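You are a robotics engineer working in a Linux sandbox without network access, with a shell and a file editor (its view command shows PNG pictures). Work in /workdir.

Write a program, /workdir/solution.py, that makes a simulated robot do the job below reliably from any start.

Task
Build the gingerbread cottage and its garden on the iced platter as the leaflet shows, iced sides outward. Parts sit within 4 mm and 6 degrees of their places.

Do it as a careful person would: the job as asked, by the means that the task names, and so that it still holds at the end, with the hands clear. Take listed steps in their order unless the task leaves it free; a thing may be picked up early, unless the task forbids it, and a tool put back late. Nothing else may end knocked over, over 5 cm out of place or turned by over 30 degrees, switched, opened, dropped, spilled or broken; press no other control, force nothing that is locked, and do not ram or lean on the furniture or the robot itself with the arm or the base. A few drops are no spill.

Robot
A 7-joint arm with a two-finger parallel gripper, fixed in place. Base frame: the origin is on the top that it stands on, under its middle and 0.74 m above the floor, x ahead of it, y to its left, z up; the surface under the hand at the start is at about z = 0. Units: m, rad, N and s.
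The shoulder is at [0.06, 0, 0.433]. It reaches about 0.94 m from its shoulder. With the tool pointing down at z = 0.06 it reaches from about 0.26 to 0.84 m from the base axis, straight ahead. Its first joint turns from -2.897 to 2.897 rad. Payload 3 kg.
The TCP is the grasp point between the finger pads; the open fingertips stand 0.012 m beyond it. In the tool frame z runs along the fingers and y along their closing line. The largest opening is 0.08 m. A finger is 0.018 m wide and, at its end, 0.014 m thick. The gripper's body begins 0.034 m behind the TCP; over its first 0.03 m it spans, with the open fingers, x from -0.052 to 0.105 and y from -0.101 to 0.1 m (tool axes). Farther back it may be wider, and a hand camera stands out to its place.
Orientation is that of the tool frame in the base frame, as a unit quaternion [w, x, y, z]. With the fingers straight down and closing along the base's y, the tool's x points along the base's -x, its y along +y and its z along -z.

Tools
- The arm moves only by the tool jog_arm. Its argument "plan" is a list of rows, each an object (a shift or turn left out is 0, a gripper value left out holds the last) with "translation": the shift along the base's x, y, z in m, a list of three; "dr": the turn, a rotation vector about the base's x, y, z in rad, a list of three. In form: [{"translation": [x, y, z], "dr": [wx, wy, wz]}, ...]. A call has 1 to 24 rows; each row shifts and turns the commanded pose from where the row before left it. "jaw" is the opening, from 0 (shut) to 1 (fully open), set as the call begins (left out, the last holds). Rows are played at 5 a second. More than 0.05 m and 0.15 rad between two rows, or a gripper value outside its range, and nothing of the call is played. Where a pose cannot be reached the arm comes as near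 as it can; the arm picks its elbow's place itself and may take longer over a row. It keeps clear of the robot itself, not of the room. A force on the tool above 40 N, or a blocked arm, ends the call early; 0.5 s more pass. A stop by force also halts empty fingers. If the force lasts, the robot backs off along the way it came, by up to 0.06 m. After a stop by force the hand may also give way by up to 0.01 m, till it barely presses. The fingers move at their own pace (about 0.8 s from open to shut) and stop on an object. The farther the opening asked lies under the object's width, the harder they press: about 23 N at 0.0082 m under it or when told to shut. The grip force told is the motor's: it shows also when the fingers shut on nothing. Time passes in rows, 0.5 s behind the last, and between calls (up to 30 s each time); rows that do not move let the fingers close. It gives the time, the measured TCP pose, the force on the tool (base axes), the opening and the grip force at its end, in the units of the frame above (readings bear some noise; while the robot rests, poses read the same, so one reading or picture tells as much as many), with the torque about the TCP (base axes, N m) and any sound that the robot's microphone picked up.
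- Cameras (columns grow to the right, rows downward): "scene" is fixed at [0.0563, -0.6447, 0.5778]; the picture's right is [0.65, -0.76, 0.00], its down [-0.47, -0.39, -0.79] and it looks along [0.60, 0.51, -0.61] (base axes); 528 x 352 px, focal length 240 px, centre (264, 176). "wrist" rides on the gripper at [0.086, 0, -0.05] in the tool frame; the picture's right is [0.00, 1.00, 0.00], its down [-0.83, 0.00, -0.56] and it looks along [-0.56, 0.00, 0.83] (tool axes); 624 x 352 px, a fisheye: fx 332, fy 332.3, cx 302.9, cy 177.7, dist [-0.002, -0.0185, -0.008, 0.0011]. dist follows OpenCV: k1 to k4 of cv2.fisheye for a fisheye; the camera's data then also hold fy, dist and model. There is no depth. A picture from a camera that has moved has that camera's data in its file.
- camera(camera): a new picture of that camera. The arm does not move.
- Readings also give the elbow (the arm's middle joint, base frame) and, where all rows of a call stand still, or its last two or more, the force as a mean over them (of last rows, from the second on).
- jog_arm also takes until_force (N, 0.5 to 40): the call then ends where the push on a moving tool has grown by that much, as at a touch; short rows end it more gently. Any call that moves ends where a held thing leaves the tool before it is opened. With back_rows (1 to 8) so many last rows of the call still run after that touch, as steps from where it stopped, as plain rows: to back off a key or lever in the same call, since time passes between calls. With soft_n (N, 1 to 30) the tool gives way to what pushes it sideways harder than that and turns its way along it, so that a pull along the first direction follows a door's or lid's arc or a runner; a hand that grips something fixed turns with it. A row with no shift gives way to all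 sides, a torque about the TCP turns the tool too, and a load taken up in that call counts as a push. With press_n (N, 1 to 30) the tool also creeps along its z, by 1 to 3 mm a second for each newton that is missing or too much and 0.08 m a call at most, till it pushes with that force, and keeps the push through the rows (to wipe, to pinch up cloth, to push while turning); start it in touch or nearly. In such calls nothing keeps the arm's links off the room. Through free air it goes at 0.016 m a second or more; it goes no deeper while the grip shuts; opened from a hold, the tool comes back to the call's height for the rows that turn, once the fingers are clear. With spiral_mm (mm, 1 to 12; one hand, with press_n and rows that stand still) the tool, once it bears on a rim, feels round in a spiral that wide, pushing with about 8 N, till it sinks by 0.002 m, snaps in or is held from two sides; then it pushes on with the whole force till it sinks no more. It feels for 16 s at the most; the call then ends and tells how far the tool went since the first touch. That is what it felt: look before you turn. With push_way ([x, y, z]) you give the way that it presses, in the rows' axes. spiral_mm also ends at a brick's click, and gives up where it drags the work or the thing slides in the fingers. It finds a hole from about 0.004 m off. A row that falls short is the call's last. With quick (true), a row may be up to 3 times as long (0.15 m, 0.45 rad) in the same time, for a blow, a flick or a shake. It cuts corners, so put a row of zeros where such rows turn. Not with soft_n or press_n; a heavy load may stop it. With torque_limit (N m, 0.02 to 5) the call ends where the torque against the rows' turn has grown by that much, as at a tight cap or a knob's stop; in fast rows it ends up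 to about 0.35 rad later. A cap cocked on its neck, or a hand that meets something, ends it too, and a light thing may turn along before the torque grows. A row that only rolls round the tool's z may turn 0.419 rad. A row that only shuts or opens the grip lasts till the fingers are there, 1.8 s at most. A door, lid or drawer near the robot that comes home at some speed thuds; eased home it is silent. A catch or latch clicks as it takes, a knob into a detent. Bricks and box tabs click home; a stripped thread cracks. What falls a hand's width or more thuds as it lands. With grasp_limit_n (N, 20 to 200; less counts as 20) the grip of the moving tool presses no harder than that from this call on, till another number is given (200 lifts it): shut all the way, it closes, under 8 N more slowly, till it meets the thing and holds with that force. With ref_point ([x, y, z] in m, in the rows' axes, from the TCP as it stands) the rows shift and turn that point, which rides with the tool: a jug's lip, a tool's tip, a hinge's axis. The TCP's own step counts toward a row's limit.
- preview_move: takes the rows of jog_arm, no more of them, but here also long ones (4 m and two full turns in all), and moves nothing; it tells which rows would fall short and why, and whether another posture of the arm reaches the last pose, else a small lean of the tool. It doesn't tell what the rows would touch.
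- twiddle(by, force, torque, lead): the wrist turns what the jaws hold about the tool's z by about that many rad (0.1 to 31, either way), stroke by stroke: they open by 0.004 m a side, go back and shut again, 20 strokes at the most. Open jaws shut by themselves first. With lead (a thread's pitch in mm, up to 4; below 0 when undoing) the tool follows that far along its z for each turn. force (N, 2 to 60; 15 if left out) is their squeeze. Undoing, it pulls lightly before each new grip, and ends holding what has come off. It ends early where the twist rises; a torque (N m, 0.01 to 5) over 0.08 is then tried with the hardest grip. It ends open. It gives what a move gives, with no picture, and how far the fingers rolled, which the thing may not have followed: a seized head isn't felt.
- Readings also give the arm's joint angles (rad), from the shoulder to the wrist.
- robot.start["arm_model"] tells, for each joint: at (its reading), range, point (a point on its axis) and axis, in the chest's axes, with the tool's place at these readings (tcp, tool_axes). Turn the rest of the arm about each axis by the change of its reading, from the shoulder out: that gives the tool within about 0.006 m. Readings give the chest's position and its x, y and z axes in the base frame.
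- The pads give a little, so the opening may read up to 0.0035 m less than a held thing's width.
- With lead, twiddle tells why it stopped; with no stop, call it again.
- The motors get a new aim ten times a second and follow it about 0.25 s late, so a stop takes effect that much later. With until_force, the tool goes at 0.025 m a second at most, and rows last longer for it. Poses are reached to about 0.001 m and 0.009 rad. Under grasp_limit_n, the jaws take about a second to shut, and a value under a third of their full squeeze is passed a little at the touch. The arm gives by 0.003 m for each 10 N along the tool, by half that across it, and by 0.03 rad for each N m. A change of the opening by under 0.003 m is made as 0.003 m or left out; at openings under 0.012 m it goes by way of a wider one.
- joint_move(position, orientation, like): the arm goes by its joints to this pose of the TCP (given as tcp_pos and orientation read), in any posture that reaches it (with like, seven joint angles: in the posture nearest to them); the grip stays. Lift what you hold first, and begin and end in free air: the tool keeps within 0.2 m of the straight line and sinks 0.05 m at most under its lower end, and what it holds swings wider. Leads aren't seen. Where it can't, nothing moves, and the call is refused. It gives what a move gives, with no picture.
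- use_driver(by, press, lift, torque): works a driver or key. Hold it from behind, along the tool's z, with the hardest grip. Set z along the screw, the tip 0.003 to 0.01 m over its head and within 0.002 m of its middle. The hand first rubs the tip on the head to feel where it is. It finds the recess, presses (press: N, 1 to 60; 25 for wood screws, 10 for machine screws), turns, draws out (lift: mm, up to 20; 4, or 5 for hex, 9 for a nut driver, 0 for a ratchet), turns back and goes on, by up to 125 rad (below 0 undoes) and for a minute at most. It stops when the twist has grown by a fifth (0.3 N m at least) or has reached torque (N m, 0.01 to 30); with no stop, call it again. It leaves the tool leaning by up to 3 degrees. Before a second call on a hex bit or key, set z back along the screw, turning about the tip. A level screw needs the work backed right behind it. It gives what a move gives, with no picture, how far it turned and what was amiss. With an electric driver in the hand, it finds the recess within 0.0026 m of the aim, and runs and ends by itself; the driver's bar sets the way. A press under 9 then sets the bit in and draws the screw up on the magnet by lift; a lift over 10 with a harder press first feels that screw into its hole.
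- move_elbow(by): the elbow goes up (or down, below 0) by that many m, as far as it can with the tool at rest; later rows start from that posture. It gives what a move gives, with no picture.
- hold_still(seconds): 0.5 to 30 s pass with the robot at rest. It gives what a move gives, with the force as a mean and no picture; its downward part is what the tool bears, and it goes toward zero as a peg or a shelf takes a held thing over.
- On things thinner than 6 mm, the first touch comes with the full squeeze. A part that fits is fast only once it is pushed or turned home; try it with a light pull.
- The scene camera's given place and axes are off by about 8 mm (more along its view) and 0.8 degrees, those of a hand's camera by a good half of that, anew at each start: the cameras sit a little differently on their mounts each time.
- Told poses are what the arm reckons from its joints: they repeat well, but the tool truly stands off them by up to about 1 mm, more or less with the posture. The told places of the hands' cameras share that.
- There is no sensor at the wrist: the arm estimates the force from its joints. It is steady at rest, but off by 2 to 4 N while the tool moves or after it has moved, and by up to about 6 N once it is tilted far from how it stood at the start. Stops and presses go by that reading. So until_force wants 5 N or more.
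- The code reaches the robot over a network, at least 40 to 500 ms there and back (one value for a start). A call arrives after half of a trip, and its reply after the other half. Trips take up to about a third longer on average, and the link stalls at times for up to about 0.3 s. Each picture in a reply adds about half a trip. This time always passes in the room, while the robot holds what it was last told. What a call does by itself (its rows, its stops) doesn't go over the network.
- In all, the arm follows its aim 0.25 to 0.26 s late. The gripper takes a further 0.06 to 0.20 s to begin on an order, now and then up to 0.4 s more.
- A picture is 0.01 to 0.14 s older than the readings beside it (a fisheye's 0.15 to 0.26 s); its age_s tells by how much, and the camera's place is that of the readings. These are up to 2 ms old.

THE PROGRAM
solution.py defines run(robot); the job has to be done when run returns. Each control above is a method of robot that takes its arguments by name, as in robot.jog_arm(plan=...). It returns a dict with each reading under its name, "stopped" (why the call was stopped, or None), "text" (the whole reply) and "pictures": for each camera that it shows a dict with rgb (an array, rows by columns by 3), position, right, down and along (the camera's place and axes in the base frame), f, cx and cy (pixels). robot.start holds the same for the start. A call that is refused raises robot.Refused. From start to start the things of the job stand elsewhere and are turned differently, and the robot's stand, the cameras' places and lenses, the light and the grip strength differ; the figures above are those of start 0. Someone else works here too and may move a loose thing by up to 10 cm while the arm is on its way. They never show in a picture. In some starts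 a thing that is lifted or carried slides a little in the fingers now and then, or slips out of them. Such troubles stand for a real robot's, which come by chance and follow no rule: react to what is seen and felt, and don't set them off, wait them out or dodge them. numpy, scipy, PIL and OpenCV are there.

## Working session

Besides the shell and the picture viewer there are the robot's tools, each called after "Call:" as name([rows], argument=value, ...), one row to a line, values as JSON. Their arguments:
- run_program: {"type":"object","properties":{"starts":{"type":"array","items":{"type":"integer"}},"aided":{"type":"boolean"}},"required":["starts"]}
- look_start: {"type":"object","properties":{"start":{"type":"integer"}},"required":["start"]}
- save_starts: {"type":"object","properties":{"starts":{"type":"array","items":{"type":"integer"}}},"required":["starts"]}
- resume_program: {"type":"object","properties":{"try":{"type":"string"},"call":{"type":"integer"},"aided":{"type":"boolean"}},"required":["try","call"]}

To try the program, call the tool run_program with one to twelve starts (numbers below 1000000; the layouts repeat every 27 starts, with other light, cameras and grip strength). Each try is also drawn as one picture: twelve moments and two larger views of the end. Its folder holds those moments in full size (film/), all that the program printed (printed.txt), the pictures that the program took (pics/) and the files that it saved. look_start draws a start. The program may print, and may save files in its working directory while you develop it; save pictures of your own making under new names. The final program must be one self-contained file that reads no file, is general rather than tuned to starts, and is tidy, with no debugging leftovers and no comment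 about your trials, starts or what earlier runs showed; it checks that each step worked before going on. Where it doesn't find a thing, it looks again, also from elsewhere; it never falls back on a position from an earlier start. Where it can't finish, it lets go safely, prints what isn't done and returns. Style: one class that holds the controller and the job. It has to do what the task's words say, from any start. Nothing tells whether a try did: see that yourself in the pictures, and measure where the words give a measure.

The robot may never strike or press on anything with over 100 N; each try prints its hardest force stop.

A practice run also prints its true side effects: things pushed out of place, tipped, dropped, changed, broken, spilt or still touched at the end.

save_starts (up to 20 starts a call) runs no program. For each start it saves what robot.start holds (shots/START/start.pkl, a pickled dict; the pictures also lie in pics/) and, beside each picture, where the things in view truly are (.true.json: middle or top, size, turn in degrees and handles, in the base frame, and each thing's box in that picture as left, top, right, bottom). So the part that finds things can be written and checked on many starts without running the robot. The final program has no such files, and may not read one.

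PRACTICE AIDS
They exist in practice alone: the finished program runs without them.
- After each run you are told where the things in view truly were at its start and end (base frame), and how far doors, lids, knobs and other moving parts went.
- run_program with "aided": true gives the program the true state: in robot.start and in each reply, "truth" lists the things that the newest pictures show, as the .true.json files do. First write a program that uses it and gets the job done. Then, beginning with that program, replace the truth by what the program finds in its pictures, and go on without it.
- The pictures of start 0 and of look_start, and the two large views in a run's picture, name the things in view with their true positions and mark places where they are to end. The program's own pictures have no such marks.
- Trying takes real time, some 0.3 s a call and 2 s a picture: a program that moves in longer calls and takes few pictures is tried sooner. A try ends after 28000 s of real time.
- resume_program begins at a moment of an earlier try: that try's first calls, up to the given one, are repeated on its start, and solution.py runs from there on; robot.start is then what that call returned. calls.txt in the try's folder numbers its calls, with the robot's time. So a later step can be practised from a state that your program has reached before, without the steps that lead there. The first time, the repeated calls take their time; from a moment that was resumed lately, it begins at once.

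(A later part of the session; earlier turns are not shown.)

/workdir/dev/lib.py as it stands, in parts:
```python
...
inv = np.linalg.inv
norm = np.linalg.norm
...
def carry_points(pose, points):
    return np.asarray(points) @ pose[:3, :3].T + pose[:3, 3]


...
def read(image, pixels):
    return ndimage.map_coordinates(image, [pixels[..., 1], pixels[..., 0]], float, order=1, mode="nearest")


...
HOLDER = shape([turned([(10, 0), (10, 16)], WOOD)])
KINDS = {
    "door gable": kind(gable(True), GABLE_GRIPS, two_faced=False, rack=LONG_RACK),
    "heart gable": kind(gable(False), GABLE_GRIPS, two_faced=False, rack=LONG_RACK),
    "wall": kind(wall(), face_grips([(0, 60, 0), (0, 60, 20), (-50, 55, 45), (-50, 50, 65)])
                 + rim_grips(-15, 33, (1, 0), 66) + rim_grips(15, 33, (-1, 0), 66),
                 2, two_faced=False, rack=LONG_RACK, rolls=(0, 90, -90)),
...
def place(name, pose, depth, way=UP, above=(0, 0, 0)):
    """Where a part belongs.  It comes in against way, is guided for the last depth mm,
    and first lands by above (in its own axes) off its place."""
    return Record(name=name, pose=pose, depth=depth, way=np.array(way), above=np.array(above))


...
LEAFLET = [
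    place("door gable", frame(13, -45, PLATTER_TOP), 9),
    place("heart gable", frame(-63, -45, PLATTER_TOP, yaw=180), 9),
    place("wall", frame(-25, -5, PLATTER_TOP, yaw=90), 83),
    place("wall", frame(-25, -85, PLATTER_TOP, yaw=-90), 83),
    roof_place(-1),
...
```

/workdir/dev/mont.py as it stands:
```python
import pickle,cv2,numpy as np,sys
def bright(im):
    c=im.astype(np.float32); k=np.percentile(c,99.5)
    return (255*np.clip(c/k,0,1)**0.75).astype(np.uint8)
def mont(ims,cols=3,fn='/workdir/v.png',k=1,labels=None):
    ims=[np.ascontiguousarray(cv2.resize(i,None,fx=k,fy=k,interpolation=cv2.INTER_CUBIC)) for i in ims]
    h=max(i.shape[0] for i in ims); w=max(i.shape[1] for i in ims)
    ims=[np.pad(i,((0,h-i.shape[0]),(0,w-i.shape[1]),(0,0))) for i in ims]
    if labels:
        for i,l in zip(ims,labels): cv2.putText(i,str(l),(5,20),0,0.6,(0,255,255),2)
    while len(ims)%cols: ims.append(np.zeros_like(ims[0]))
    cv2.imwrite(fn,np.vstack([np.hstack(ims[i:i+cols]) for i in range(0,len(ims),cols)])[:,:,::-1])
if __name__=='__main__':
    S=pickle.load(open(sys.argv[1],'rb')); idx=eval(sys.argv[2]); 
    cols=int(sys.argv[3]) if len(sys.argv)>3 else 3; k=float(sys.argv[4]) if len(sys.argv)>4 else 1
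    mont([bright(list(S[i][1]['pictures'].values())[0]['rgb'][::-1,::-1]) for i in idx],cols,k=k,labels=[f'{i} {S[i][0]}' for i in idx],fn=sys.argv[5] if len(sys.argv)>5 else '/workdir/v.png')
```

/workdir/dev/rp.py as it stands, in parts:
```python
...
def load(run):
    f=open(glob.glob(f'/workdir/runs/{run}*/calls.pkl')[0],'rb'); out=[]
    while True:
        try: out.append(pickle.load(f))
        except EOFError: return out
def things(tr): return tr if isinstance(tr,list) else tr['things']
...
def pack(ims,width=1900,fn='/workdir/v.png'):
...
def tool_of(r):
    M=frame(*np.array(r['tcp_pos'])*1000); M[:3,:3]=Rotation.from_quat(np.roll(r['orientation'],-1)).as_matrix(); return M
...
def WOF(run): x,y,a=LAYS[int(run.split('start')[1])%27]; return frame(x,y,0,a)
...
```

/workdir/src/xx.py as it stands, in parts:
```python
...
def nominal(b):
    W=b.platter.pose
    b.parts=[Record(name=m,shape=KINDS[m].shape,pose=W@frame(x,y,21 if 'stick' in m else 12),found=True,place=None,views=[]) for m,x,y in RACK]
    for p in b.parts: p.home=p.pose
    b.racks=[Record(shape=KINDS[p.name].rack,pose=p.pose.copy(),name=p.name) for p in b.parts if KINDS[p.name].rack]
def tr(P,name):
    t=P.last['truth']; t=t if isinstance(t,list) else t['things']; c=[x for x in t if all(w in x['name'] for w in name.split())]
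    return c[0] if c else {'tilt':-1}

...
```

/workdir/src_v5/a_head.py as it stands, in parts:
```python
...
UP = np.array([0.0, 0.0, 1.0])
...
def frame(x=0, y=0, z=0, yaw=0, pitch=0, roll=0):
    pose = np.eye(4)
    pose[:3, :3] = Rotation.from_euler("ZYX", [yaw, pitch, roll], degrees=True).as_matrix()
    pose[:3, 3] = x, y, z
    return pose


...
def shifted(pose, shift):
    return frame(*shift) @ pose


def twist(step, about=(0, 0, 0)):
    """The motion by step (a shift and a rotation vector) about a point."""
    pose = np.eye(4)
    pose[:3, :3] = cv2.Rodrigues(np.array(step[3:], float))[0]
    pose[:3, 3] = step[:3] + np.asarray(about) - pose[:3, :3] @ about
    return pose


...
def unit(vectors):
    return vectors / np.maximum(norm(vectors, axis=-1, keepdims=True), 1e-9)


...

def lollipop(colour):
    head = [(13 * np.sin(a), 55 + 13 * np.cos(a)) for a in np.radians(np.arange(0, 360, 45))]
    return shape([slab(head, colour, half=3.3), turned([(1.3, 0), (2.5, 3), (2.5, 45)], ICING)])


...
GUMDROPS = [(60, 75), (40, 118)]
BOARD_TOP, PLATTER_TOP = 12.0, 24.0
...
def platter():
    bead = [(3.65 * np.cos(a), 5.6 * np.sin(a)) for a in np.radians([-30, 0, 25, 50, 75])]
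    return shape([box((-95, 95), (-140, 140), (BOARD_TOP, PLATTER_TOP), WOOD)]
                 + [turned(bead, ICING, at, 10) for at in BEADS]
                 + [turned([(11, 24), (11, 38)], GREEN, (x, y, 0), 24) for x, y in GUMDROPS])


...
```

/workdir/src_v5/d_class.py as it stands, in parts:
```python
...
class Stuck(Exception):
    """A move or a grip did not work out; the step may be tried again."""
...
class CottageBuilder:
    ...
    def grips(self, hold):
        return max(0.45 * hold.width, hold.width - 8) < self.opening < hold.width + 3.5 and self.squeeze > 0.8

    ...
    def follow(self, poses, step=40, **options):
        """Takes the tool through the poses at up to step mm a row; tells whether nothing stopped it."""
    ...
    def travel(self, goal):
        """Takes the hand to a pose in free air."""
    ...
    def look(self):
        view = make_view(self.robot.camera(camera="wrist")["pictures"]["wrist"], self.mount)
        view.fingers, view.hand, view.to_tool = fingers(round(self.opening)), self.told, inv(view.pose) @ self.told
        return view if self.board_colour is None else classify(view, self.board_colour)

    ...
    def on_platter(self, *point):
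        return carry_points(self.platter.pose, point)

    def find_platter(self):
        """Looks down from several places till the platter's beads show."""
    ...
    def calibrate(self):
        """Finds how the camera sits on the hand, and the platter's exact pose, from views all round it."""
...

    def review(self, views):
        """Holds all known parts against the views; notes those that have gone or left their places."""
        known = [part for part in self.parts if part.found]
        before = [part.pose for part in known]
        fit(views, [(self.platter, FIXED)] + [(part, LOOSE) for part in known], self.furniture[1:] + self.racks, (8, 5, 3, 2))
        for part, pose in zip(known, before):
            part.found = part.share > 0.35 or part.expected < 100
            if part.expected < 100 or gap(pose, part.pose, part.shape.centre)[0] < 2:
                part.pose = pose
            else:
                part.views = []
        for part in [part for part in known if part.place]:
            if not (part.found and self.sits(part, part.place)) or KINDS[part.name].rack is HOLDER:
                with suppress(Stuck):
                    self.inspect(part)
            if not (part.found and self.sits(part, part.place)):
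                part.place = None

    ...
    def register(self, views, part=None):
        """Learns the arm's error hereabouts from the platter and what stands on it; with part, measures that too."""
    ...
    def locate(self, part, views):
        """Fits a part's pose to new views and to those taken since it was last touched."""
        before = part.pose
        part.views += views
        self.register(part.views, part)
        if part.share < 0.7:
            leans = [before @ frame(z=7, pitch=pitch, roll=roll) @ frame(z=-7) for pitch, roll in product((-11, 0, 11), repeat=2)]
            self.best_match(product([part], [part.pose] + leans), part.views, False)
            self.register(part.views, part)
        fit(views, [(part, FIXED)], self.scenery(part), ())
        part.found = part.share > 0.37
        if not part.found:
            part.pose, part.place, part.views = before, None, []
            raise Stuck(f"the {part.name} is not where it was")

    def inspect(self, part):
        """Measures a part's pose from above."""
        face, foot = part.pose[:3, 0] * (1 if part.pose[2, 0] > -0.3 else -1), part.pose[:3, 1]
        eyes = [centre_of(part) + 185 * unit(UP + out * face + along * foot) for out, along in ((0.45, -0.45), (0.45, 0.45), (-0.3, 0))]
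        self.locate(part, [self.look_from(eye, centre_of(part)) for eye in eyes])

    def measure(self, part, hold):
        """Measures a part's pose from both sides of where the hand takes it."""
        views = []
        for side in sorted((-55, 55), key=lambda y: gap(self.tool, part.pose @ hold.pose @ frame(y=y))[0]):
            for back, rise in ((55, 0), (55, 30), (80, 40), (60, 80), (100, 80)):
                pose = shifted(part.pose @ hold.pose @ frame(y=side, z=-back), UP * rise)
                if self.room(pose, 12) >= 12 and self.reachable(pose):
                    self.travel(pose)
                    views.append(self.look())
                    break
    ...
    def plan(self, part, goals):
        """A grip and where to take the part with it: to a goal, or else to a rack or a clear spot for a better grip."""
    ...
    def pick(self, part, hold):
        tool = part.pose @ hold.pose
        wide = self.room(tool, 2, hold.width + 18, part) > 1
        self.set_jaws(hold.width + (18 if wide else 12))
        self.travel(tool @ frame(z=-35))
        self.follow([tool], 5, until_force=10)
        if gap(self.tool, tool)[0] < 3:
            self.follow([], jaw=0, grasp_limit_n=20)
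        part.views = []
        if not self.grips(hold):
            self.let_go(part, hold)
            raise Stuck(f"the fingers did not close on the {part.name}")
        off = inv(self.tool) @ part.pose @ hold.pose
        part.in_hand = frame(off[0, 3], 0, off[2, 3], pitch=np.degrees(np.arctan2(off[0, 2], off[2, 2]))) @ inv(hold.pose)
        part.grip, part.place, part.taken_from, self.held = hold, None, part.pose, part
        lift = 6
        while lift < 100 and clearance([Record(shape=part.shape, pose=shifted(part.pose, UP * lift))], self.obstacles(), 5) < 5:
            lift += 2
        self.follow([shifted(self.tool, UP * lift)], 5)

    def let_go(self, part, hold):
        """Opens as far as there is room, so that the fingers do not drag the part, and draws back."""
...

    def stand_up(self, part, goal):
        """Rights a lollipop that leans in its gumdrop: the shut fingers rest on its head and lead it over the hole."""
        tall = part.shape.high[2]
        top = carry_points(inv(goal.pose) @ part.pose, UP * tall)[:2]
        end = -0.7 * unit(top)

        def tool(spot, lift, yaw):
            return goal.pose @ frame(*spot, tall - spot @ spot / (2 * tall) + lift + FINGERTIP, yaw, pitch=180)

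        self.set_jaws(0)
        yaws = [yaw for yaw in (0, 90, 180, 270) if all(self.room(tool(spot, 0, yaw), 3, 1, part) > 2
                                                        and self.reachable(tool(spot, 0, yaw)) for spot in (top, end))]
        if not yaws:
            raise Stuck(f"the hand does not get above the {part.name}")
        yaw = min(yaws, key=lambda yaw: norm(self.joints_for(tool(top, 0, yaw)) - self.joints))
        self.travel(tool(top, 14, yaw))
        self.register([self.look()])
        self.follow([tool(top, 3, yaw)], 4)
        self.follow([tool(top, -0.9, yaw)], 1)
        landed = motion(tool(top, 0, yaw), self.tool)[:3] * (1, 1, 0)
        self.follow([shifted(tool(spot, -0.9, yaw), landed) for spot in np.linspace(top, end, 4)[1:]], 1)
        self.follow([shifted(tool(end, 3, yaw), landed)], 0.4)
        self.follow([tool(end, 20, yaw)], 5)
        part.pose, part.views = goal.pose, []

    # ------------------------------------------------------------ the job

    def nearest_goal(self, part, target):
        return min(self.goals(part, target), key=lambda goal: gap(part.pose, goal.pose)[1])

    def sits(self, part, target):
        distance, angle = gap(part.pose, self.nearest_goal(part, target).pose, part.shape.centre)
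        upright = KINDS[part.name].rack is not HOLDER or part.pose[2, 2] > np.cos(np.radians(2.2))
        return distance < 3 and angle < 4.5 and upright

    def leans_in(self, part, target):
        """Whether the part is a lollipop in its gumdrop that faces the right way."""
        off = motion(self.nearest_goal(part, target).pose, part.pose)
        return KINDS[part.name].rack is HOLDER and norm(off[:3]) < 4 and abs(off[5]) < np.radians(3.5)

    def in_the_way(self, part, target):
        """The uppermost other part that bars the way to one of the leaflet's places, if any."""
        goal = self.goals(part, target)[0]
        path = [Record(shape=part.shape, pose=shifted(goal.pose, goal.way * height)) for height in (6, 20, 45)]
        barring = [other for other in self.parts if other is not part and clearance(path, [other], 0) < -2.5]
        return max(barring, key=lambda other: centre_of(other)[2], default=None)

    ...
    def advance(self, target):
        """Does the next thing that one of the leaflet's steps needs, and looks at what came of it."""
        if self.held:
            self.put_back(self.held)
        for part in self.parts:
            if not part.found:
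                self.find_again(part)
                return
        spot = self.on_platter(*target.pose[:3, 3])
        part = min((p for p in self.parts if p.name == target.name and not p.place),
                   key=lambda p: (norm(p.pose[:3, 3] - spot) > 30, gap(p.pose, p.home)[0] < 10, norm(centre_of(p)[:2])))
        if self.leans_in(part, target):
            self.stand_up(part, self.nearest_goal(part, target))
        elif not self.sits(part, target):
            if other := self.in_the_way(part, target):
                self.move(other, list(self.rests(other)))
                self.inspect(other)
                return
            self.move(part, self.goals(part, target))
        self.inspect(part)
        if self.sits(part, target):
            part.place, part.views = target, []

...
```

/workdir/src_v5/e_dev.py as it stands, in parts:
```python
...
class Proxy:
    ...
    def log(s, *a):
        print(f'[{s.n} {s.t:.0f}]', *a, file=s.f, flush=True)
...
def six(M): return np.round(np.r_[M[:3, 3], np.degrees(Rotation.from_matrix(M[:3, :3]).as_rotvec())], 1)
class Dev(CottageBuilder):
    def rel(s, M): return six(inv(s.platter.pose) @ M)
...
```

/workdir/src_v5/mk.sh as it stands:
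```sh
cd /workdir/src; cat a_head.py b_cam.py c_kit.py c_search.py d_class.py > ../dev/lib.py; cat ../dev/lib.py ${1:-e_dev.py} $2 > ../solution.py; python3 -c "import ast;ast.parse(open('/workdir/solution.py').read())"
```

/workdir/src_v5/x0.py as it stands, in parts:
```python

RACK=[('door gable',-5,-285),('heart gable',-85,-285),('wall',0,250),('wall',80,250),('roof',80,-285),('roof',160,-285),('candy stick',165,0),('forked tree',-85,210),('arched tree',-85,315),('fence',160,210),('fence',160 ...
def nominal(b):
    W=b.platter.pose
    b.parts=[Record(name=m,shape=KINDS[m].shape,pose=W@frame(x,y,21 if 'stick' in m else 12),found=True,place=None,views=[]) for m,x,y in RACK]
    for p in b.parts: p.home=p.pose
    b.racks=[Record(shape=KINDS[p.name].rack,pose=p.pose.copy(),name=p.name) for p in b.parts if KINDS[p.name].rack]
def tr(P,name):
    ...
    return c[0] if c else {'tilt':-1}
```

```bash
cd /workdir/dev; cat > t50.py <<'EOF'
exec(open('rp.py').read())
for run,name,a,b in [('030_start131','wall',118,126),('030_start110','roof',180,186),('030_start117','heart',88,93),('030_start108','wall',114,119),('030_start119','fence',353,358),('030_start109','wall',158,166),('030_start112','roof',212,217)]:
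    C=load(run); W=WOF(run); print('==',run)
    for i in range(a,b):
        n,k,r=C[i]
        if isinstance(r,str) or 'tcp_pos' not in r: continue
        T=tool_of(r); c=[t for t in things(r['truth']) if name in t['name']]
        if not c: continue
        t=min(c,key=lambda t:norm(np.array(t['centre'])*1000-T[:3,3])); p=np.array(t['centre'])*1000
        print(i,len(k.get('plan',[])),'tcp',np.round(carry_points(inv(W),T[:3,3])),'op %.1f/%.0f'%(r['opening']*1000,r['gripper_force']),'part',np.round(carry_points(inv(W),p)),'in',np.round(carry_points(inv(T),p)),t['yaw'],t['tilt'],(r['stopped'] or '')[:40])
EOF
OMP_NUM_THREADS=1 python3 t50.py; grep -h "release" ../runs/030*/log.txt | awk '{print}' | grep -E "\[ *(59|60|39|40)\.[0-9 ]+ +(7[45]|11[78])\." | cut -c1-150 | head -30
```

```text
== 030_start131
118 8 tcp [  0. 250.  72.] op 26.2/0 part [  0. 250.  45.] in [ 0. -0. 27.] 90.0 0 
119 3 tcp [  0. 250.  72.] op 7.5/19 part [  0. 250.  45.] in [ 0. -0. 27.] 90.0 0 
120 5 tcp [  1. 250.  88.] op 7.5/18 part [  1. 250.  61.] in [ 0.  0. 27.] 90.0 0 
121 24 tcp [-13. 102. 110.] op 6.6/25 part [-4. 86. 72.] in [19. -1. 38.] -65.0 3 
122 20 tcp [-22.  -6. 178.] op 6.6/25 part [-43.  -6. 140.] in [20. -0. 38.] -180.0 2 
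124 3 tcp [-26.  -6. 172.] op 6.6/25 part [-46.  -7. 133.] in [20. -1. 39.] -180.0 1 
125 24 tcp [-26.  -6. 158.] op 6.6/24 part [-46.  -5. 120.] in [20.  1. 38.] -180.0 3 stopped in row 7: the force on the tool 
== 030_start110
180 8 tcp [  80. -285.   84.] op 26.0/0 part [  80. -285.   53.] in [ 0. -0. 31.] 90.0 0 
181 3 tcp [  80. -285.   85.] op 7.3/21 part [  80. -285.   53.] in [ 0. -0. 32.] 89.0 0 
182 5 tcp [  80. -285.  101.] op 7.0/21 part [  80. -285.   68.] in [ 0.  0. 33.] 89.0 0 
183 24 tcp [  24. -169.  168.] op 6.5/19 part [  29. -137.  128.] in [-28.  -1.  44.] -129.0 22 
184 20 tcp [  -2. -113.  181.] op 0.0/28 part [  13. -146.   29.] in [ 37. -85. 126.] -170.0 78 stopped in row 11: the held thing left t
185 3 tcp [  -3. -113.  200.] op 0.0/28 part [  13. -146.   29.] in [ 36. -96. 142.] -170.0 78 
== 030_start117
88 9 tcp [ -85. -285.  110.] op 26.2/0 part [ -85. -285.   71.] in [ 0.  0. 39.] 90.0 0 
89 3 tcp [ -85. -285.  110.] op 7.4/19 part [ -85. -285.   71.] in [-0.  0. 39.] 90.0 0 
90 5 tcp [ -85. -285.  126.] op 7.4/19 part [ -85. -285.   73.] in [-0. -0. 53.] 90.0 0 
91 24 tcp [ -78. -211.  133.] op 0.0/0 part [ -71. -278.   70.] in [-44. -51.  63.] 90.0 16 stopped in row 10: the held thing left t
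92 8 tcp [ -78. -211.  201.] op 0.0/0 part [ -71. -278.   70.] in [-44. -51. 131.] 90.0 15 
== 030_start108
114 9 tcp [ -0. 249.  71.] op 25.6/0 part [  0. 250.  45.] in [ 1.  0. 26.] 90.0 0 
115 3 tcp [ -0. 250.  72.] op 7.0/22 part [  0. 250.  45.] in [ 1.  1. 27.] 91.0 0 
116 5 tcp [  0. 249.  87.] op 7.0/22 part [  0. 250.  60.] in [ 1. -0. 27.] 90.0 0 
117 24 tcp [-11. 128. 110.] op 0.0/0 part [  6. 182.  27.] in [-19. -53.  83.] -18.0 90 stopped in row 20: the held thing left t
118 10 tcp [-11. 127. 199.] op 0.0/0 part [  6. 182.  27.] in [-19. -54. 172.] -18.0 90 
== 030_start119
353 9 tcp [160. 293.  44.] op 25.8/0 part [160. 315.  31.] in [13.  0. 22.] 90.0 0 
354 3 tcp [160. 293.  44.] op 7.6/20 part [160. 315.  31.] in [13.  0. 22.] 90.0 0 
355 5 tcp [160. 293.  62.] op 7.6/21 part [160. 314.  49.] in [13. -0. 21.] 90.0 0 
356 24 tcp [117.  86.  74.] op 0.0/29 part [124. 142.  31.] in [30.  7. 65.] 90.0 0 stopped in row 16: the held thing left t
357 14 tcp [117.  86. 200.] op 0.0/29 part [124. 142.  31.] in [-29.   6. 176.] 90.0 0 
== 030_start109
158 3 tcp [ 79. 250.  73.] op 6.0/19 part [ 79. 250.  45.] in [ 0. -0. 28.] 90.0 0 
159 5 tcp [ 80. 249.  89.] op 6.0/19 part [ 80. 250.  61.] in [ 1.  0. 28.] 90.0 0 
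160 24 tcp [ -2. -17. 214.] op 6.0/18 part [ -2. -17. 186.] in [ 0. -0. 28.] 19.0 0 
161 8 tcp [-24. -87. 179.] op 6.0/19 part [-23. -87. 151.] in [ 1. -0. 28.] 1.0 0 
163 3 tcp [-25. -85. 170.] op 6.0/19 part [-25. -85. 142.] in [ 0. -0. 28.] 1.0 0 
164 24 tcp [-25. -85. 101.] op 6.0/18 part [-25. -85.  69.] in [-0.  0. 32.] 1.0 0 
165 3 tcp [-25. -84.  95.] op 6.0/19 part [-25. -84.  63.] in [ 0. -1. 32.] 1.0 0 
== 030_start112
212 8 tcp [ 160. -344.   65.] op 25.6/0 part [ 160. -285.   53.] in [36. -1. 49.] 45.0 0 
213 3 tcp [ 160. -345.   65.] op 7.2/21 part [ 160. -285.   53.] in [36. -1. 49.] 45.0 0 
214 5 tcp [ 160. -345.   82.] op 7.2/21 part [ 160. -285.   70.] in [36. -0. 49.] 45.0 0 
215 24 tcp [ 60. -81. 202.] op 7.2/21 part [ 35. -45. 166.] in [-4.  0. 57.] 109.0 37 
216 8 tcp [ 35. -12. 143.] op 7.2/21 part [  0.  21. 111.] in [-5.  0. 57.] 126.0 46 
[520 1076]  release [59.2 75.2 23.5 -0.   0.1 -0.2] [0.6, -1.7, 2.1] arm [-0.2  0.3 -0.1] 244 true [59. 75. 60.] y90.0 t0
[873 1760]  release [60.4 75.3 24.2 -0.  -0.1  0.2] [0.5, -2.0, 4.4] arm [ 0.2  0.  -0.1] 251 true [60. 76. 58.] y90.0 t2
[411 804]  release [59.4 75.6 24.3  0.2  0.   0.1] [0.4, -1.1, 1.5] arm [-0.2  0.7  0.1] 242 true [59. 75. 58.] y90.0 t0
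[525 1012]  release [60.7 75.1 24.   0.1  0.  -0.1] [-0.1, -0.3, 2.3] arm [ 0.4  0.1 -0.1] 247 true [61. 75. 58.] y90.0 t0
[555 1072]  release [ 39.8 118.3  23.9  -0.2  -0.1 180. ] [1.4, 0.9, 1.3] arm [-0.3 -0.1 -0. ] 173 true [ 40. 118.  58.] y-90.0 t1
[428 817]  release [60.5 75.7 24.9  0.3  0.  -0. ] [0.1, 1.8, 0.1] arm [0.3 0.3 0.2] 240 true [60. 73. 59.] y91.0 t0
[542 1018]  release [60.5 75.3 24.1  0.1 -0.1 -0.1] [-2.2, 0.5, 1.1] arm [-0.1  0.7  0.1] 261 true [61. 74. 58.] y90.0 t1
[673 1260]  release [60.1 74.7 24.2 -0.2  0.   0.1] [-0.9, -1.4, -0.3] arm [0.2 0.5 0.5] 247 true [60. 75. 58.] y90.0 t1
[702 1316]  release [60.1 74.8 23.5 -0.2  0.2  0.1] [1.5, -1.7, 0.2] arm [0.4 0.6 0.5] 246 true [60. 74. 59.] y90.0 t0
[731 1370]  release [60.2 75.3 24.   0.   0.1  0.1] [-0.7, -0.8, 1.6] arm [0.3 0.6 0.3] 241 true [60. 75. 59.] y91.0 t1
[759 1424]  release [  40.2  117.3   23.7    0.3   -0.3 -179.6] [0.7, -2.8, 0.7] arm [0.2 0.1 0.3] 197 true [ 40. 118.  58.] y-89.0 t0
[884 1652]  release [ 39.4 118.1  23.2   0.1  -0.1 180. ] [-0.9, -1.7, -0.2] arm [-0.1  0.7 -0.4] 202 true [ 40. 118.  58.] y-90.0 t0
[955 1774]  release [60.  75.2 24.3  0.2 -0.1 -0.2] [-0.7, -1.2, -0.4] arm [0.4 0.6 0.5] 239 true [59. 75. 58.] y90.0 t1
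[984 1829]  release [60.4 74.9 24.1  0.1 -0.1 -0.2] [-0.1, -0.3, -1.5] arm [0.4 0.5 0.4] 245 true [60. 74. 60.] y90.0 t0
[1013 1883]  release [60.3 75.2 24.   0.2 -0.   0.1] [-1.7, -1.9, -1.7] arm [0.6 0.2 0.1] 247 true [60. 75. 58.] y91.0 t1
[389 774]  release [59.9 74.9 24.1  0.2  0.  -0.2] [1.1, -0.2, 1.3] arm [ 0.8  0.7 -0.1] 240 true [60. 75. 58.] y45.0 t0
[418 833]  release [ 39.8 118.2  23.8  -0.    0.1   0.1] [0.6, -1.5, 1.8] arm [ 0.9  0.1 -0.3] 169 true [ 40. 118.  59.] y45.0 t0
[397 852]  release [60.7 74.3 23.9 -0.2 -0.3 -0.3] [0.5, -0.2, 0.8] arm [ 0.  -0.3  0. ] 249 true [60. 75. 58.] y90.0 t0
[505 1071]  release [59.9 75.5 24.5 -0.   0.   0. ] [-1.9, 1.3, 1.8] arm [ 0.  -0.1 -0.3] 262 true [59. 76. 58.] y89.0 t0
[594 1249]  release [60.5 75.6 24.5  0.2  0.2 -0.1] [-2.0, 0.9, 1.2] arm [-0.2 -0.3 -0.5] 250 true [60. 76. 58.] y90.0 t1
[681 1429]  release [60.2 74.8 23.9 -0.   0.1 -0.1] [1.2, 0.4, -0.3] arm [ 0.  -0.1 -0.1] 243 true [59. 75. 58.] y90.0 t0
[388 822]  release [60.4 75.6 24.6  0.1 -0.2  0. ] [-0.9, -0.9, 3.3] arm [ 0.4 -1.1 -0.2] 256 true [60. 77. 58.] y90.0 t1
[494 1026]  release [60.1 75.1 23.8  0.1  0.   0.3] [-0.9, 0.9, -1.4] arm [-0.  -0.1 -0.4] 251 true [60. 76. 58.] y90.0 t1
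[581 1193]  release [60.2 75.  23.9 -0.2 -0.3 -0.1] [-0.9, 0.2, -0.2] arm [-0.1 -0.1  0.1] 259 true [60. 76. 58.] y90.0 t0
[614 1260]  release [ 40.5 118.6  24.3  -0.1  -0.3  -0.1] [-1.6, -0.2, 3.1] arm [-0.  -0.8 -0.3] 206 true [ 41. 120.  58.] y90.0 t1
```

```bash
cd /workdir/dev; cat > t51.py <<'EOF'
exec(open('rp.py').read())
ims=[];lab=[]
def held_pics(C,lim=600):
    o=[]
    for i,(n,k,r) in enumerate(C[:lim]):
        if n=='camera' and not isinstance(C[i-1][2],str) and C[i-1][2].get('gripper_force',0)>8 and C[i-1][2]['opening']>0.003: o.append(i)
    return o
C=load('030_start115'); idx=held_pics(C); print(idx)
for i in idx[:13]: ims.append(bright(C[i][2]['pictures']['wrist']['rgb'][::-1,::-1][:,220:420])); lab.append(i)
for run,i in [('030_start131',123),('030_start112',217),('030_start109',162)]:
    C=load(run); ims.append(bright(C[i][2]['pictures']['wrist']['rgb'][::-1,::-1][:,220:420])); lab.append(i)
pack([cv2.resize(i,None,fx=1.15,fy=1.15) for i in ims],1900)
EOF
OMP_NUM_THREADS=1 python3 t51.py
```

```text
[67, 101, 131, 163, 193, 224, 254, 280, 316, 348, 378, 409, 523, 553]
```

View /workdir/v.png

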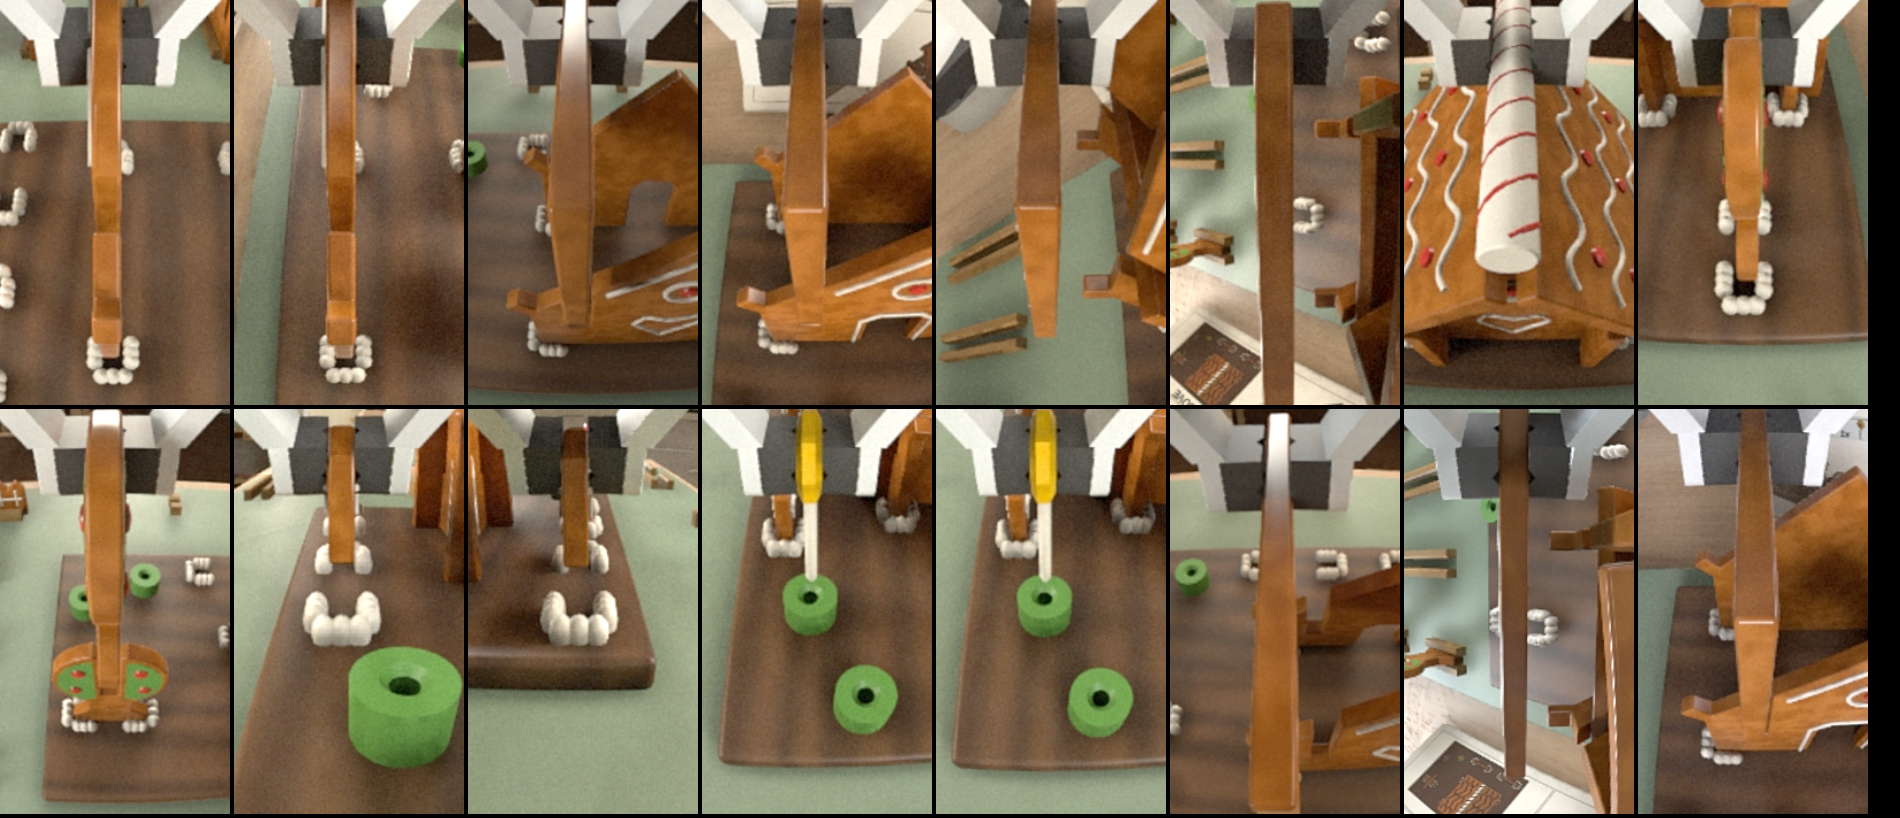

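```bash
cd /workdir; grep -h "TRIAL" runs/031*/log.txt | cut -d' ' -f4- | head -60; grep -h " meas yellow" runs/031*/log.txt | head -0; sed -n 296,312p src/d_class.py
```

```text
40 0.0 8.3 1.5 [-0.6  0.4  0.3] 7.0 7.9 (1, 1, 0) (0, 1, 1) (0, 1, 0) (0, 1, 0)
55 -1.0 10.0 1.0 [ 0.7 -0.1  0.3] 7.0 10.1 (1, 2, 1) (0, 2, 0) (1, 1, 0) (1, 1, 0)
70 -1.0 10.0 0.0 [ 0.  -0.4 -0.5] 7.0 9.9 (0, 1, 0) (0, 1, 0) (0, 1, 0) (0, 1, 0)
82 1.0 10.0 0.0 [-0.6 -0.3  1.4] 7.0 9.9 (0, 1, 0) (10, 1, 5) (10, 1, 5) (10, 1, 5)
118 0.0 8.3 0.0 [ 0.6 -0.1  0.5] 7.0 7.9 (0, 2, 0) (0, 2, 1) (0, 2, 1) (0, 2, 1)
130 0.0 10.0 0.0 [ 0.1 -0.5 -0.6] 6.8 9.9 (1, 1, 0) (10, 1, -5) (10, 1, -5) (10, 1, -5)
166 0.0 8.3 1.0 [ 0.   0.  -0.2] 7.0 7.9 (1, 1, 0) (0, 1, 0) (0, 1, 0) (0, 1, 0)
181 1.0 8.3 1.0 [0.  0.5 0.6] 6.8 7.9 (0, 1, 1) (10, 1, -5) (10, 1, -5) (10, 1, -5)
220 0.0 10.0 1.5 [ 0.8 -0.2 -0.1] 7.0 9.9 (1, 2, 0) (0, 2, 0) (2, 1, -1) (10, -3, -1)
259 0.0 8.3 1.5 [ 0.1 -0.3  0.1] 6.8 7.9 (0, 2, 0) (10, 1, 5) (10, 1, 5) (10, 1, 5)
298 1.0 10.0 1.0 [0.1 0.1 1.6] 6.8 9.7 (5, 1, -2) (10, 1, -5) (10, 1, -5) (10, 1, -5)
339 -1.0 9.0 1.5 [ 0.1 -0.2 -0.3] 6.8 9.7 (1, 1, 0) (10, 1, 5) (10, 1, 4) (10, 1, 5)
378 1.0 10.0 1.5 [-0.5  0.2  1. ] 6.8 9.7 (2, 1, -1) (10, 2, -5) (10, 1, -5) (10, 1, -5)
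419 -1.0 8.3 1.5 [ 0.1  0.3 -0.1] 6.8 7.7 (1, 1, 0) (10, 1, 5) (10, 1, 5) (10, 1, 5)
458 1.0 8.3 0.0 [ 0.4 -0.4  2.9] 6.7 9.2 (2, 2, 0) (10, 1, -5) (10, 1, -5) (10, 1, -5)
494 0.0 8.3 1.0 [ 0.1 -0.5  0. ] 6.8 7.7 (0, 2, 0) (10, 1, -5) (10, 1, -5) (10, 1, -5)
533 -1.0 9.0 1.0 [ 0.   0.3 -0.5] 6.7 9.4 (2, 2, 1) (10, 1, 5) (10, 1, 5) (10, 1, 5)
40 0.0 10.0 1.5 [0.3 0.1 1.3] 5.5 9.1 (0, -1, -1) (2, -2, -1) (10, -2, 5) (10, -2, 5)
79 0.0 9.0 1.0 [ 0.1 -0.4  0.4] 5.0 10.1 (3, -1, -1) (11, -2, -5) (11, -2, -5) (11, -2, -5)
118 0.0 9.0 0.0 [-0.5  0.   0.5] 5.0 10.1 (1, -2, 1) (2, -3, 1) (2, -3, 1) (10, -7, 1)
156 0.0 8.3 1.5 [-0.1 -0.1  0. ] 5.0 7.9 (1, -2, -1) (2, -2, 1) (11, -2, -5) (11, -2, -5)
195 0.0 10.0 1.5 [0.4 0.4 0.5] 4.3 10.3 (1, -1, -1) (11, 0, -5) (11, 0, -6) (11, 0, -6)
234 1.0 9.0 1.5 [ 0.3 -0.2  1. ] 4.3 8.6 (0, 0, 0) (0, 0, 0) (0, 0, 0) (0, 0, 0)
249 1.0 10.0 1.5 [0.7 0.  1.1] 4.1 10.1 (0, 0, -1) (11, 1, 4) (12, 1, 5) (12, 1, 5)
288 0.0 10.0 1.5 [-0.5 -0.4  0.8] 4.1 10.1 (3, 0, -1) (12, 0, -6) (12, 0, -6) (12, 0, -6)
327 1.0 10.0 1.0 [-0.1 -0.3  1. ] 4.1 10.1 (3, 1, -1) (12, 1, 4) (12, 1, 4) (12, 1, 4)
366 1.0 10.0 0.0 [-1.4 -0.3  0.9] 4.1 10.1 (2, -1, -2) (11, -1, -6) (11, -1, -6) (11, -1, -6)
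402 -1.0 9.0 1.5 [0.1 0.  0.5] 4.1 8.4 (0, 1, -1) (2, 0, -1) (12, 2, 4) (12, 2, 4)
444 1.0 9.0 0.0 [ 0.2 -0.2  1.4] 4.1 8.4 (2, 1, -2) (12, 1, -7) (12, 1, -7) (12, 1, -7)
480 1.0 10.0 1.5 [0.1 0.  0.8] 4.1 10.1 (1, 2, 0) (3, 0, -1) (12, 2, 4) (12, 2, 4)
519 1.0 9.0 1.5 [-0.3 -0.3  1. ] 4.1 8.4 (3, 1, -2) (12, 2, -7) (12, 2, -7) (12, 2, -7)
38 1.0 9.0 1.0 [-0.1 -0.4  1.1] 7.0 8.2 (0, 1, 0) (0, 1, 0) (0, 1, 0) (0, 1, 0)
53 -1.0 8.3 1.5 [0.  0.4 0.8] 7.0 8.2 (0, 1, 1) (10, 1, -4) (10, 1, -4) (10, 1, -4)
92 0.0 9.0 1.5 [-0.6  0.3  0.2] 7.0 8.2 (4, 1, 2) (10, 1, 5) (10, 1, 5) (10, 1, 5)
131 -1.0 10.0 1.5 [-0.3  0.1 -0.1] 7.0 10.0 (1, 1, 1) (1, 1, 1) (1, 1, 1) (1, 1, 1)
146 -1.0 9.0 1.0 [ 0.2  0.  -0.3] 7.0 8.0 (1, 1, 2) (0, 1, 1) (0, 1, 1) (9, -4, 0)
185 -1.0 9.0 1.0 [0.3 0.4 0.8] 7.0 8.0 (0, 2, 0) (10, 1, 5) (10, 1, 5) (10, 1, 5)
224 -1.0 10.0 1.0 [0.2 0.5 0.2] 7.0 10.0 (1, 2, 0) (10, 1, 5) (10, 1, 5) (10, 1, 5)
263 1.0 8.3 0.0 [-0.2  0.   0.8] 7.0 8.0 (1, 1, 0) (10, 1, 5) (10, 1, 5) (10, 1, 5)
299 1.0 8.3 0.0 [-0.2  0.   1. ] 7.0 8.0 (1, 2, -1) (10, 1, 5) (10, 1, 5) (10, 1, 5)
335 1.0 9.0 1.0 [-0.5 -0.3  0.9] 7.0 10.0 (2, 1, 0) (10, 2, -4) (10, 2, -4) (10, 2, -4)
374 -1.0 8.3 0.0 [0.  0.1 0. ] 7.0 8.0 (4, 2, 2) (10, 1, 5) (10, 1, 5) (10, 1, 5)
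410 0.0 9.0 1.0 [0.9 0.  3.6] 6.4 9.0 (2, 3, 1) (0, 2, 2) (0, 2, 2) (0, 2, 2)
449 -1.0 10.0 1.0 [0.9 0.4 3.7] 6.4 10.4 (1, 3, 1) (0, 2, 0) (0, 2, 0) (0, 2, 0)
464 1.0 8.3 0.0 [-0.1  0.   1.3] 7.0 8.0 (0, 2, 0) (10, 1, 5) (10, 1, 5) (10, 1, 5)
500 0.0 10.0 1.0 [0.4 0.3 0.3] 7.0 10.0 (1, 2, 0) (10, 2, -4) (10, 2, -4) (10, 2, -4)
539 1.0 8.3 1.0 [-0.1 -0.1  0.4] 7.0 8.0 (0, 2, 0) (10, 2, -4) (10, 2, -4) (10, 2, -4)
37 -1.0 8.3 1.0 [0.9 0.8 0.9] 6.4 8.8 (0, 0, 0) (10, 0, -5) (10, 0, -5) (10, 0, -5)
76 0.0 8.3 0.0 [ 0.3  0.3 -0.4] 6.0 8.0 (1, 0, 1) (11, 0, -5) (11, 0, -5) (11, 0, -5)
112 1.0 9.0 1.5 [0.  0.6 1.4] 5.9 9.8 (2, 0, 1) (10, 0, -5) (11, 0, -5) (11, 0, -5)
151 0.0 9.0 0.0 [0.6 0.1 0.4] 5.8 9.7 (0, 0, 0) (2, 0, 0) (2, 0, 0) (9, -5, -1)
187 1.0 8.3 0.0 [-0.4  0.1  1.6] 5.8 7.4 (1, 0, 0) (11, 0, -5) (11, 0, -5) (11, 0, -5)
223 0.0 9.0 1.5 [ 0.2  0.1 -0.7] 5.8 9.4 (0, 0, 1) (2, 0, 0) (2, -1, 1) (11, -5, 2)
262 1.0 9.0 0.0 [-0.3 -0.1  0.5] 5.8 9.4 (1, 0, -1) (10, -1, -5) (10, -1, -5) (10, -1, -5)
298 -1.0 9.0 1.0 [ 0.7 -0.2 -0.2] 5.8 9.4 (1, 0, 1) (11, 0, -5) (11, 0, -5) (11, 0, -5)
337 0.0 10.0 1.0 [ 0.5 -0.1  0.2] 5.8 9.4 (1, 0, 0) (0, 1, 1) (10, -1, -5) (10, -1, -5)
376 -1.0 10.0 1.0 [ 0.1 -0.1 -0.4] 5.8 9.4 (1, 0, 1) (11, 0, -5) (11, 0, -5) (11, 0, -5)
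415 1.0 10.0 1.0 [-0.2 -0.7  1.5] 5.8 9.4 (2, 0, 1) (11, 0, 5) (11, 0, 5) (11, 0, 5)
454 1.0 8.3 1.5 [-0.2 -0.4 -0.1] 5.8 7.4 (2, 0, 1) (11, 0, -4) (11, 0, -4) (11, 0, -4)
493 1.0 9.0 1.5 [ 0.3 -0.4  0.8] 5.8 9.4 (4, 0, 2) (10, 0, 5) (10, 0, 5) (10, 0, 5)
            where = carry_points(rough @ twist(x[6:]), beads)
            return np.concatenate([(carry_points(view.told @ twist(x[:6]), seen) - where).ravel() / 2.5
                                   for view, seen in zip(views, sightings)]
                                  + [x / [5, 5, 5, 0.01, 0.01, 0.01, 50, 50, 0.5, 0.002, 0.002, 1]])

        x = least_squares(misfit, np.zeros(12), x_scale=np.repeat([1, 0.005, 1, 0.005], 3)).x
        self.mount = twist(x[:6])
        for body in self.furniture:
            body.pose = rough @ twist(x[6:])
        rows = np.concatenate([np.c_[view.hand[:3, :3], np.eye(3)] for view in views] + [0.3 * np.eye(6)[3:]])
        apart = np.concatenate([(view.told - view.hand)[:3, 3] for view in views] + [np.zeros(3)])
        self.offset = np.linalg.lstsq(rows, apart, rcond=None)[0][3:]
        self.aim = self.told = shifted(self.told, self.offset)
        for view in views:
            view.pose = view.told @ self.mount
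            view.to_tool = inv(view.pose) @ shifted(view.hand, self.offset)
        self.board_colour = board_colour_in(views[0], self.platter.pose)
```

```bash
cd /workdir; python3 - <<'EOF'
import re
s=open('src/d_class.py').read()
# drop stand_up / leans_in
a=s.index('    def stand_up(self'); b=s.index('    # ------------------------------------------------------------ the job')
s=s[:a]+s[b:]
a=s.index('    def leans_in(self'); b=s.index('    def in_the_way(self')
s=s[:a]+s[b:]
s=s.replace('''        if self.leans_in(part, target):
            self.stand_up(part, self.nearest_goal(part, target))
        elif not self.sits(part, target):
''','''        if not self.sits(part, target):
''')
s=s.replace('''            raise Stuck(f"the {part.name} is not where it was")
''','''            raise Stuck(f"the {part.name} is not where it was")
        if self.hole_of(part) is not None:
            self.true_up(part)

    def hole_of(self, part):
        """The middle of the floor of the hole that a lollipop stands in, or None."""
        floors = [self.on_platter(*spot, PLATTER_TOP) for spot in GUMDROPS] + [r.pose[:3, 3] for r in self.racks if r.shape is HOLDER]
        if KINDS[part.name].rack is HOLDER and part.pose[2, 2] > 0.95:
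            return next((floor for floor in floors if norm(floor - part.pose[:3, 3]) < 6), None)

    def true_up(self, part):
        """Sharpens a lollipop's pose: it either balances plumb on its tip or leans across its hole."""
        floor, head = self.hole_of(part), carry_points(part.pose, HEAD * UP)
        axis = UP if part.pose[2, 2] > np.cos(np.radians(4.5)) else unit(head - floor - 8.5 * UP)
        part.pose = twist(np.r_[0, 0, 0, np.cross(part.pose[:3, 2], axis)], head) @ part.pose
        part.pose[2, 3] = floor[2]
''')
s=s.replace('''        lift = 6
        while lift''','''        if self.hole_of(part) is not None:
            self.follow([shifted(self.tool, part.pose[:3, 2] * 18)], 3)
        lift = 6
        while lift''')
s=s.replace('''        self.follow([shifted(self.tool, UP * lift)], 5)

    def let_go''','''        self.follow([shifted(tool, UP * lift)], 5)

    def let_go''')
open('src/d_class.py','w').write(s)
s=open('src/a_head.py').read()
s=s.replace('''def lollipop(colour):
    head = [(13 * np.sin(a), 55 + 13''','''HEAD = 55.0  # from a lollipop's tip to the middle of its head


def lollipop(colour):
    head = [(13 * np.sin(a), HEAD + 13''')
open('src/a_head.py','w').write(s)
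s=open('src/e_dev.py').read()
a=s.index('    def stand_up('); b=s.index('    def review(')
s=s[:a]+s[b:]
open('src/e_dev.py','w').write(s)
EOF
cat > src/x9.py <<'EOF'

def run(robot):
    np.set_printoptions(suppress=True, linewidth=200); P = Proxy(robot); b = Dev(P)
    b.find_platter(); b.calibrate(); nominal(b); rng=np.random.default_rng(int(abs(b.mount[0,3])*1e4)); t0=time.time()
    for k in ('yellow lollipop','pink lollipop'): KINDS[k].grips=KINDS[k].grips[:2]
    fails=0; k=11; n=0; W=b.platter.pose; spot=0
    def T():
        t=tr(P,part.name); return (t['tilt'],)+tuple(carry_points(inv(G),np.array(t['centre'])*1000)[:2].round().astype(int).tolist()) if t['tilt']>=0 else (-1,0,0)
    while time.time()-t0<1900 and fails<5 and P.n<1250:
        part=b.parts[k]
        try:
            if not part.found:
                t=tr(P,part.name); h=G@frame(z=8); z=unit(np.array(t['centre'])*1000-h[:3,3])
                if t['tilt']>25 or z[2]<.9: break
                x=unit(np.cross(h[:3,1],z)); h[:3,:3]=np.array([x,np.cross(z,x),z]).T; part.pose=h@frame(z=-8); part.found=True
            fresh=part.pose[2,2]>.997
            if fresh and n: spot=1-spot
            target=LEAFLET[11+spot]; G=W@target.pose
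            goals=[place(part.name,G@frame(yaw=y),14) for y in (0,180)]
            hold,goal=b.plan(part,goals); b.measure(part,hold); lean=b.rel(part.pose)[3:5]; b.pick(part,hold); o0=b.opening; n+=1
            tool=lambda h,y=0: shifted(goal.pose,UP*h+W[:3,1]*y)@inv(part.in_hand)
            err=lambda: six(inv(G)@b.tool@part.in_hand@(inv(goal.pose)@G))
            press=float(rng.choice([.3,.8,1.5])); cage=float(rng.choice([1.5,2.8])); wall=0 if fresh else float(rng.choice([0,1.1,1.6]))
            b.travel(tool(25)); i=P.n+1; b.register([b.look()]); b.follow([tool(17)],5); b.follow([tool(2)],2,until_force=10)
            if wall:
                s=rng.choice([-1,1]); b.follow([tool(2,-s*2.5)],1); b.follow([tool(2,s*wall)],1); wall*=s
            for it in range(4):
                e=err()
                if abs(e[0])<.45 and abs(e[1]-wall)<.35 and abs(e[3])<.15: break
                b.follow([tool(1.5,wall)],1)
            e0=err(); b.follow([tool(-press,wall)],1); e=err(); r=[T()]; F=P.last['wrist_force']
            b.held=None; b.follow([],jaw=(o0+cage)/80); b.follow([]); o1=b.opening; r.append(T())
            b.follow([],jaw=26/80); part.pose=b.tool@part.in_hand; b.follow([b.tool@frame(z=-35)],8); r.append(T())
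            try: b.measure(part,hold)
            finally: P.log('TRIAL',i,'F' if fresh else 'R',*lean,'|',press,cage,wall,it,'|',*e0[:4],'|',*e[:5],'|',round(o0,1),round(o1,1),'|',*r,T())
            part.views=[]
        except (Stuck,Dropped) as e:
            P.log('TROUBLE',repr(e)); fails+=1
            if b.held: break
EOF
cat src/x0.py src/x9.py > src/xx.py; sh src/mk.sh e_dev.py xx.py
```

```text
(no output)
```

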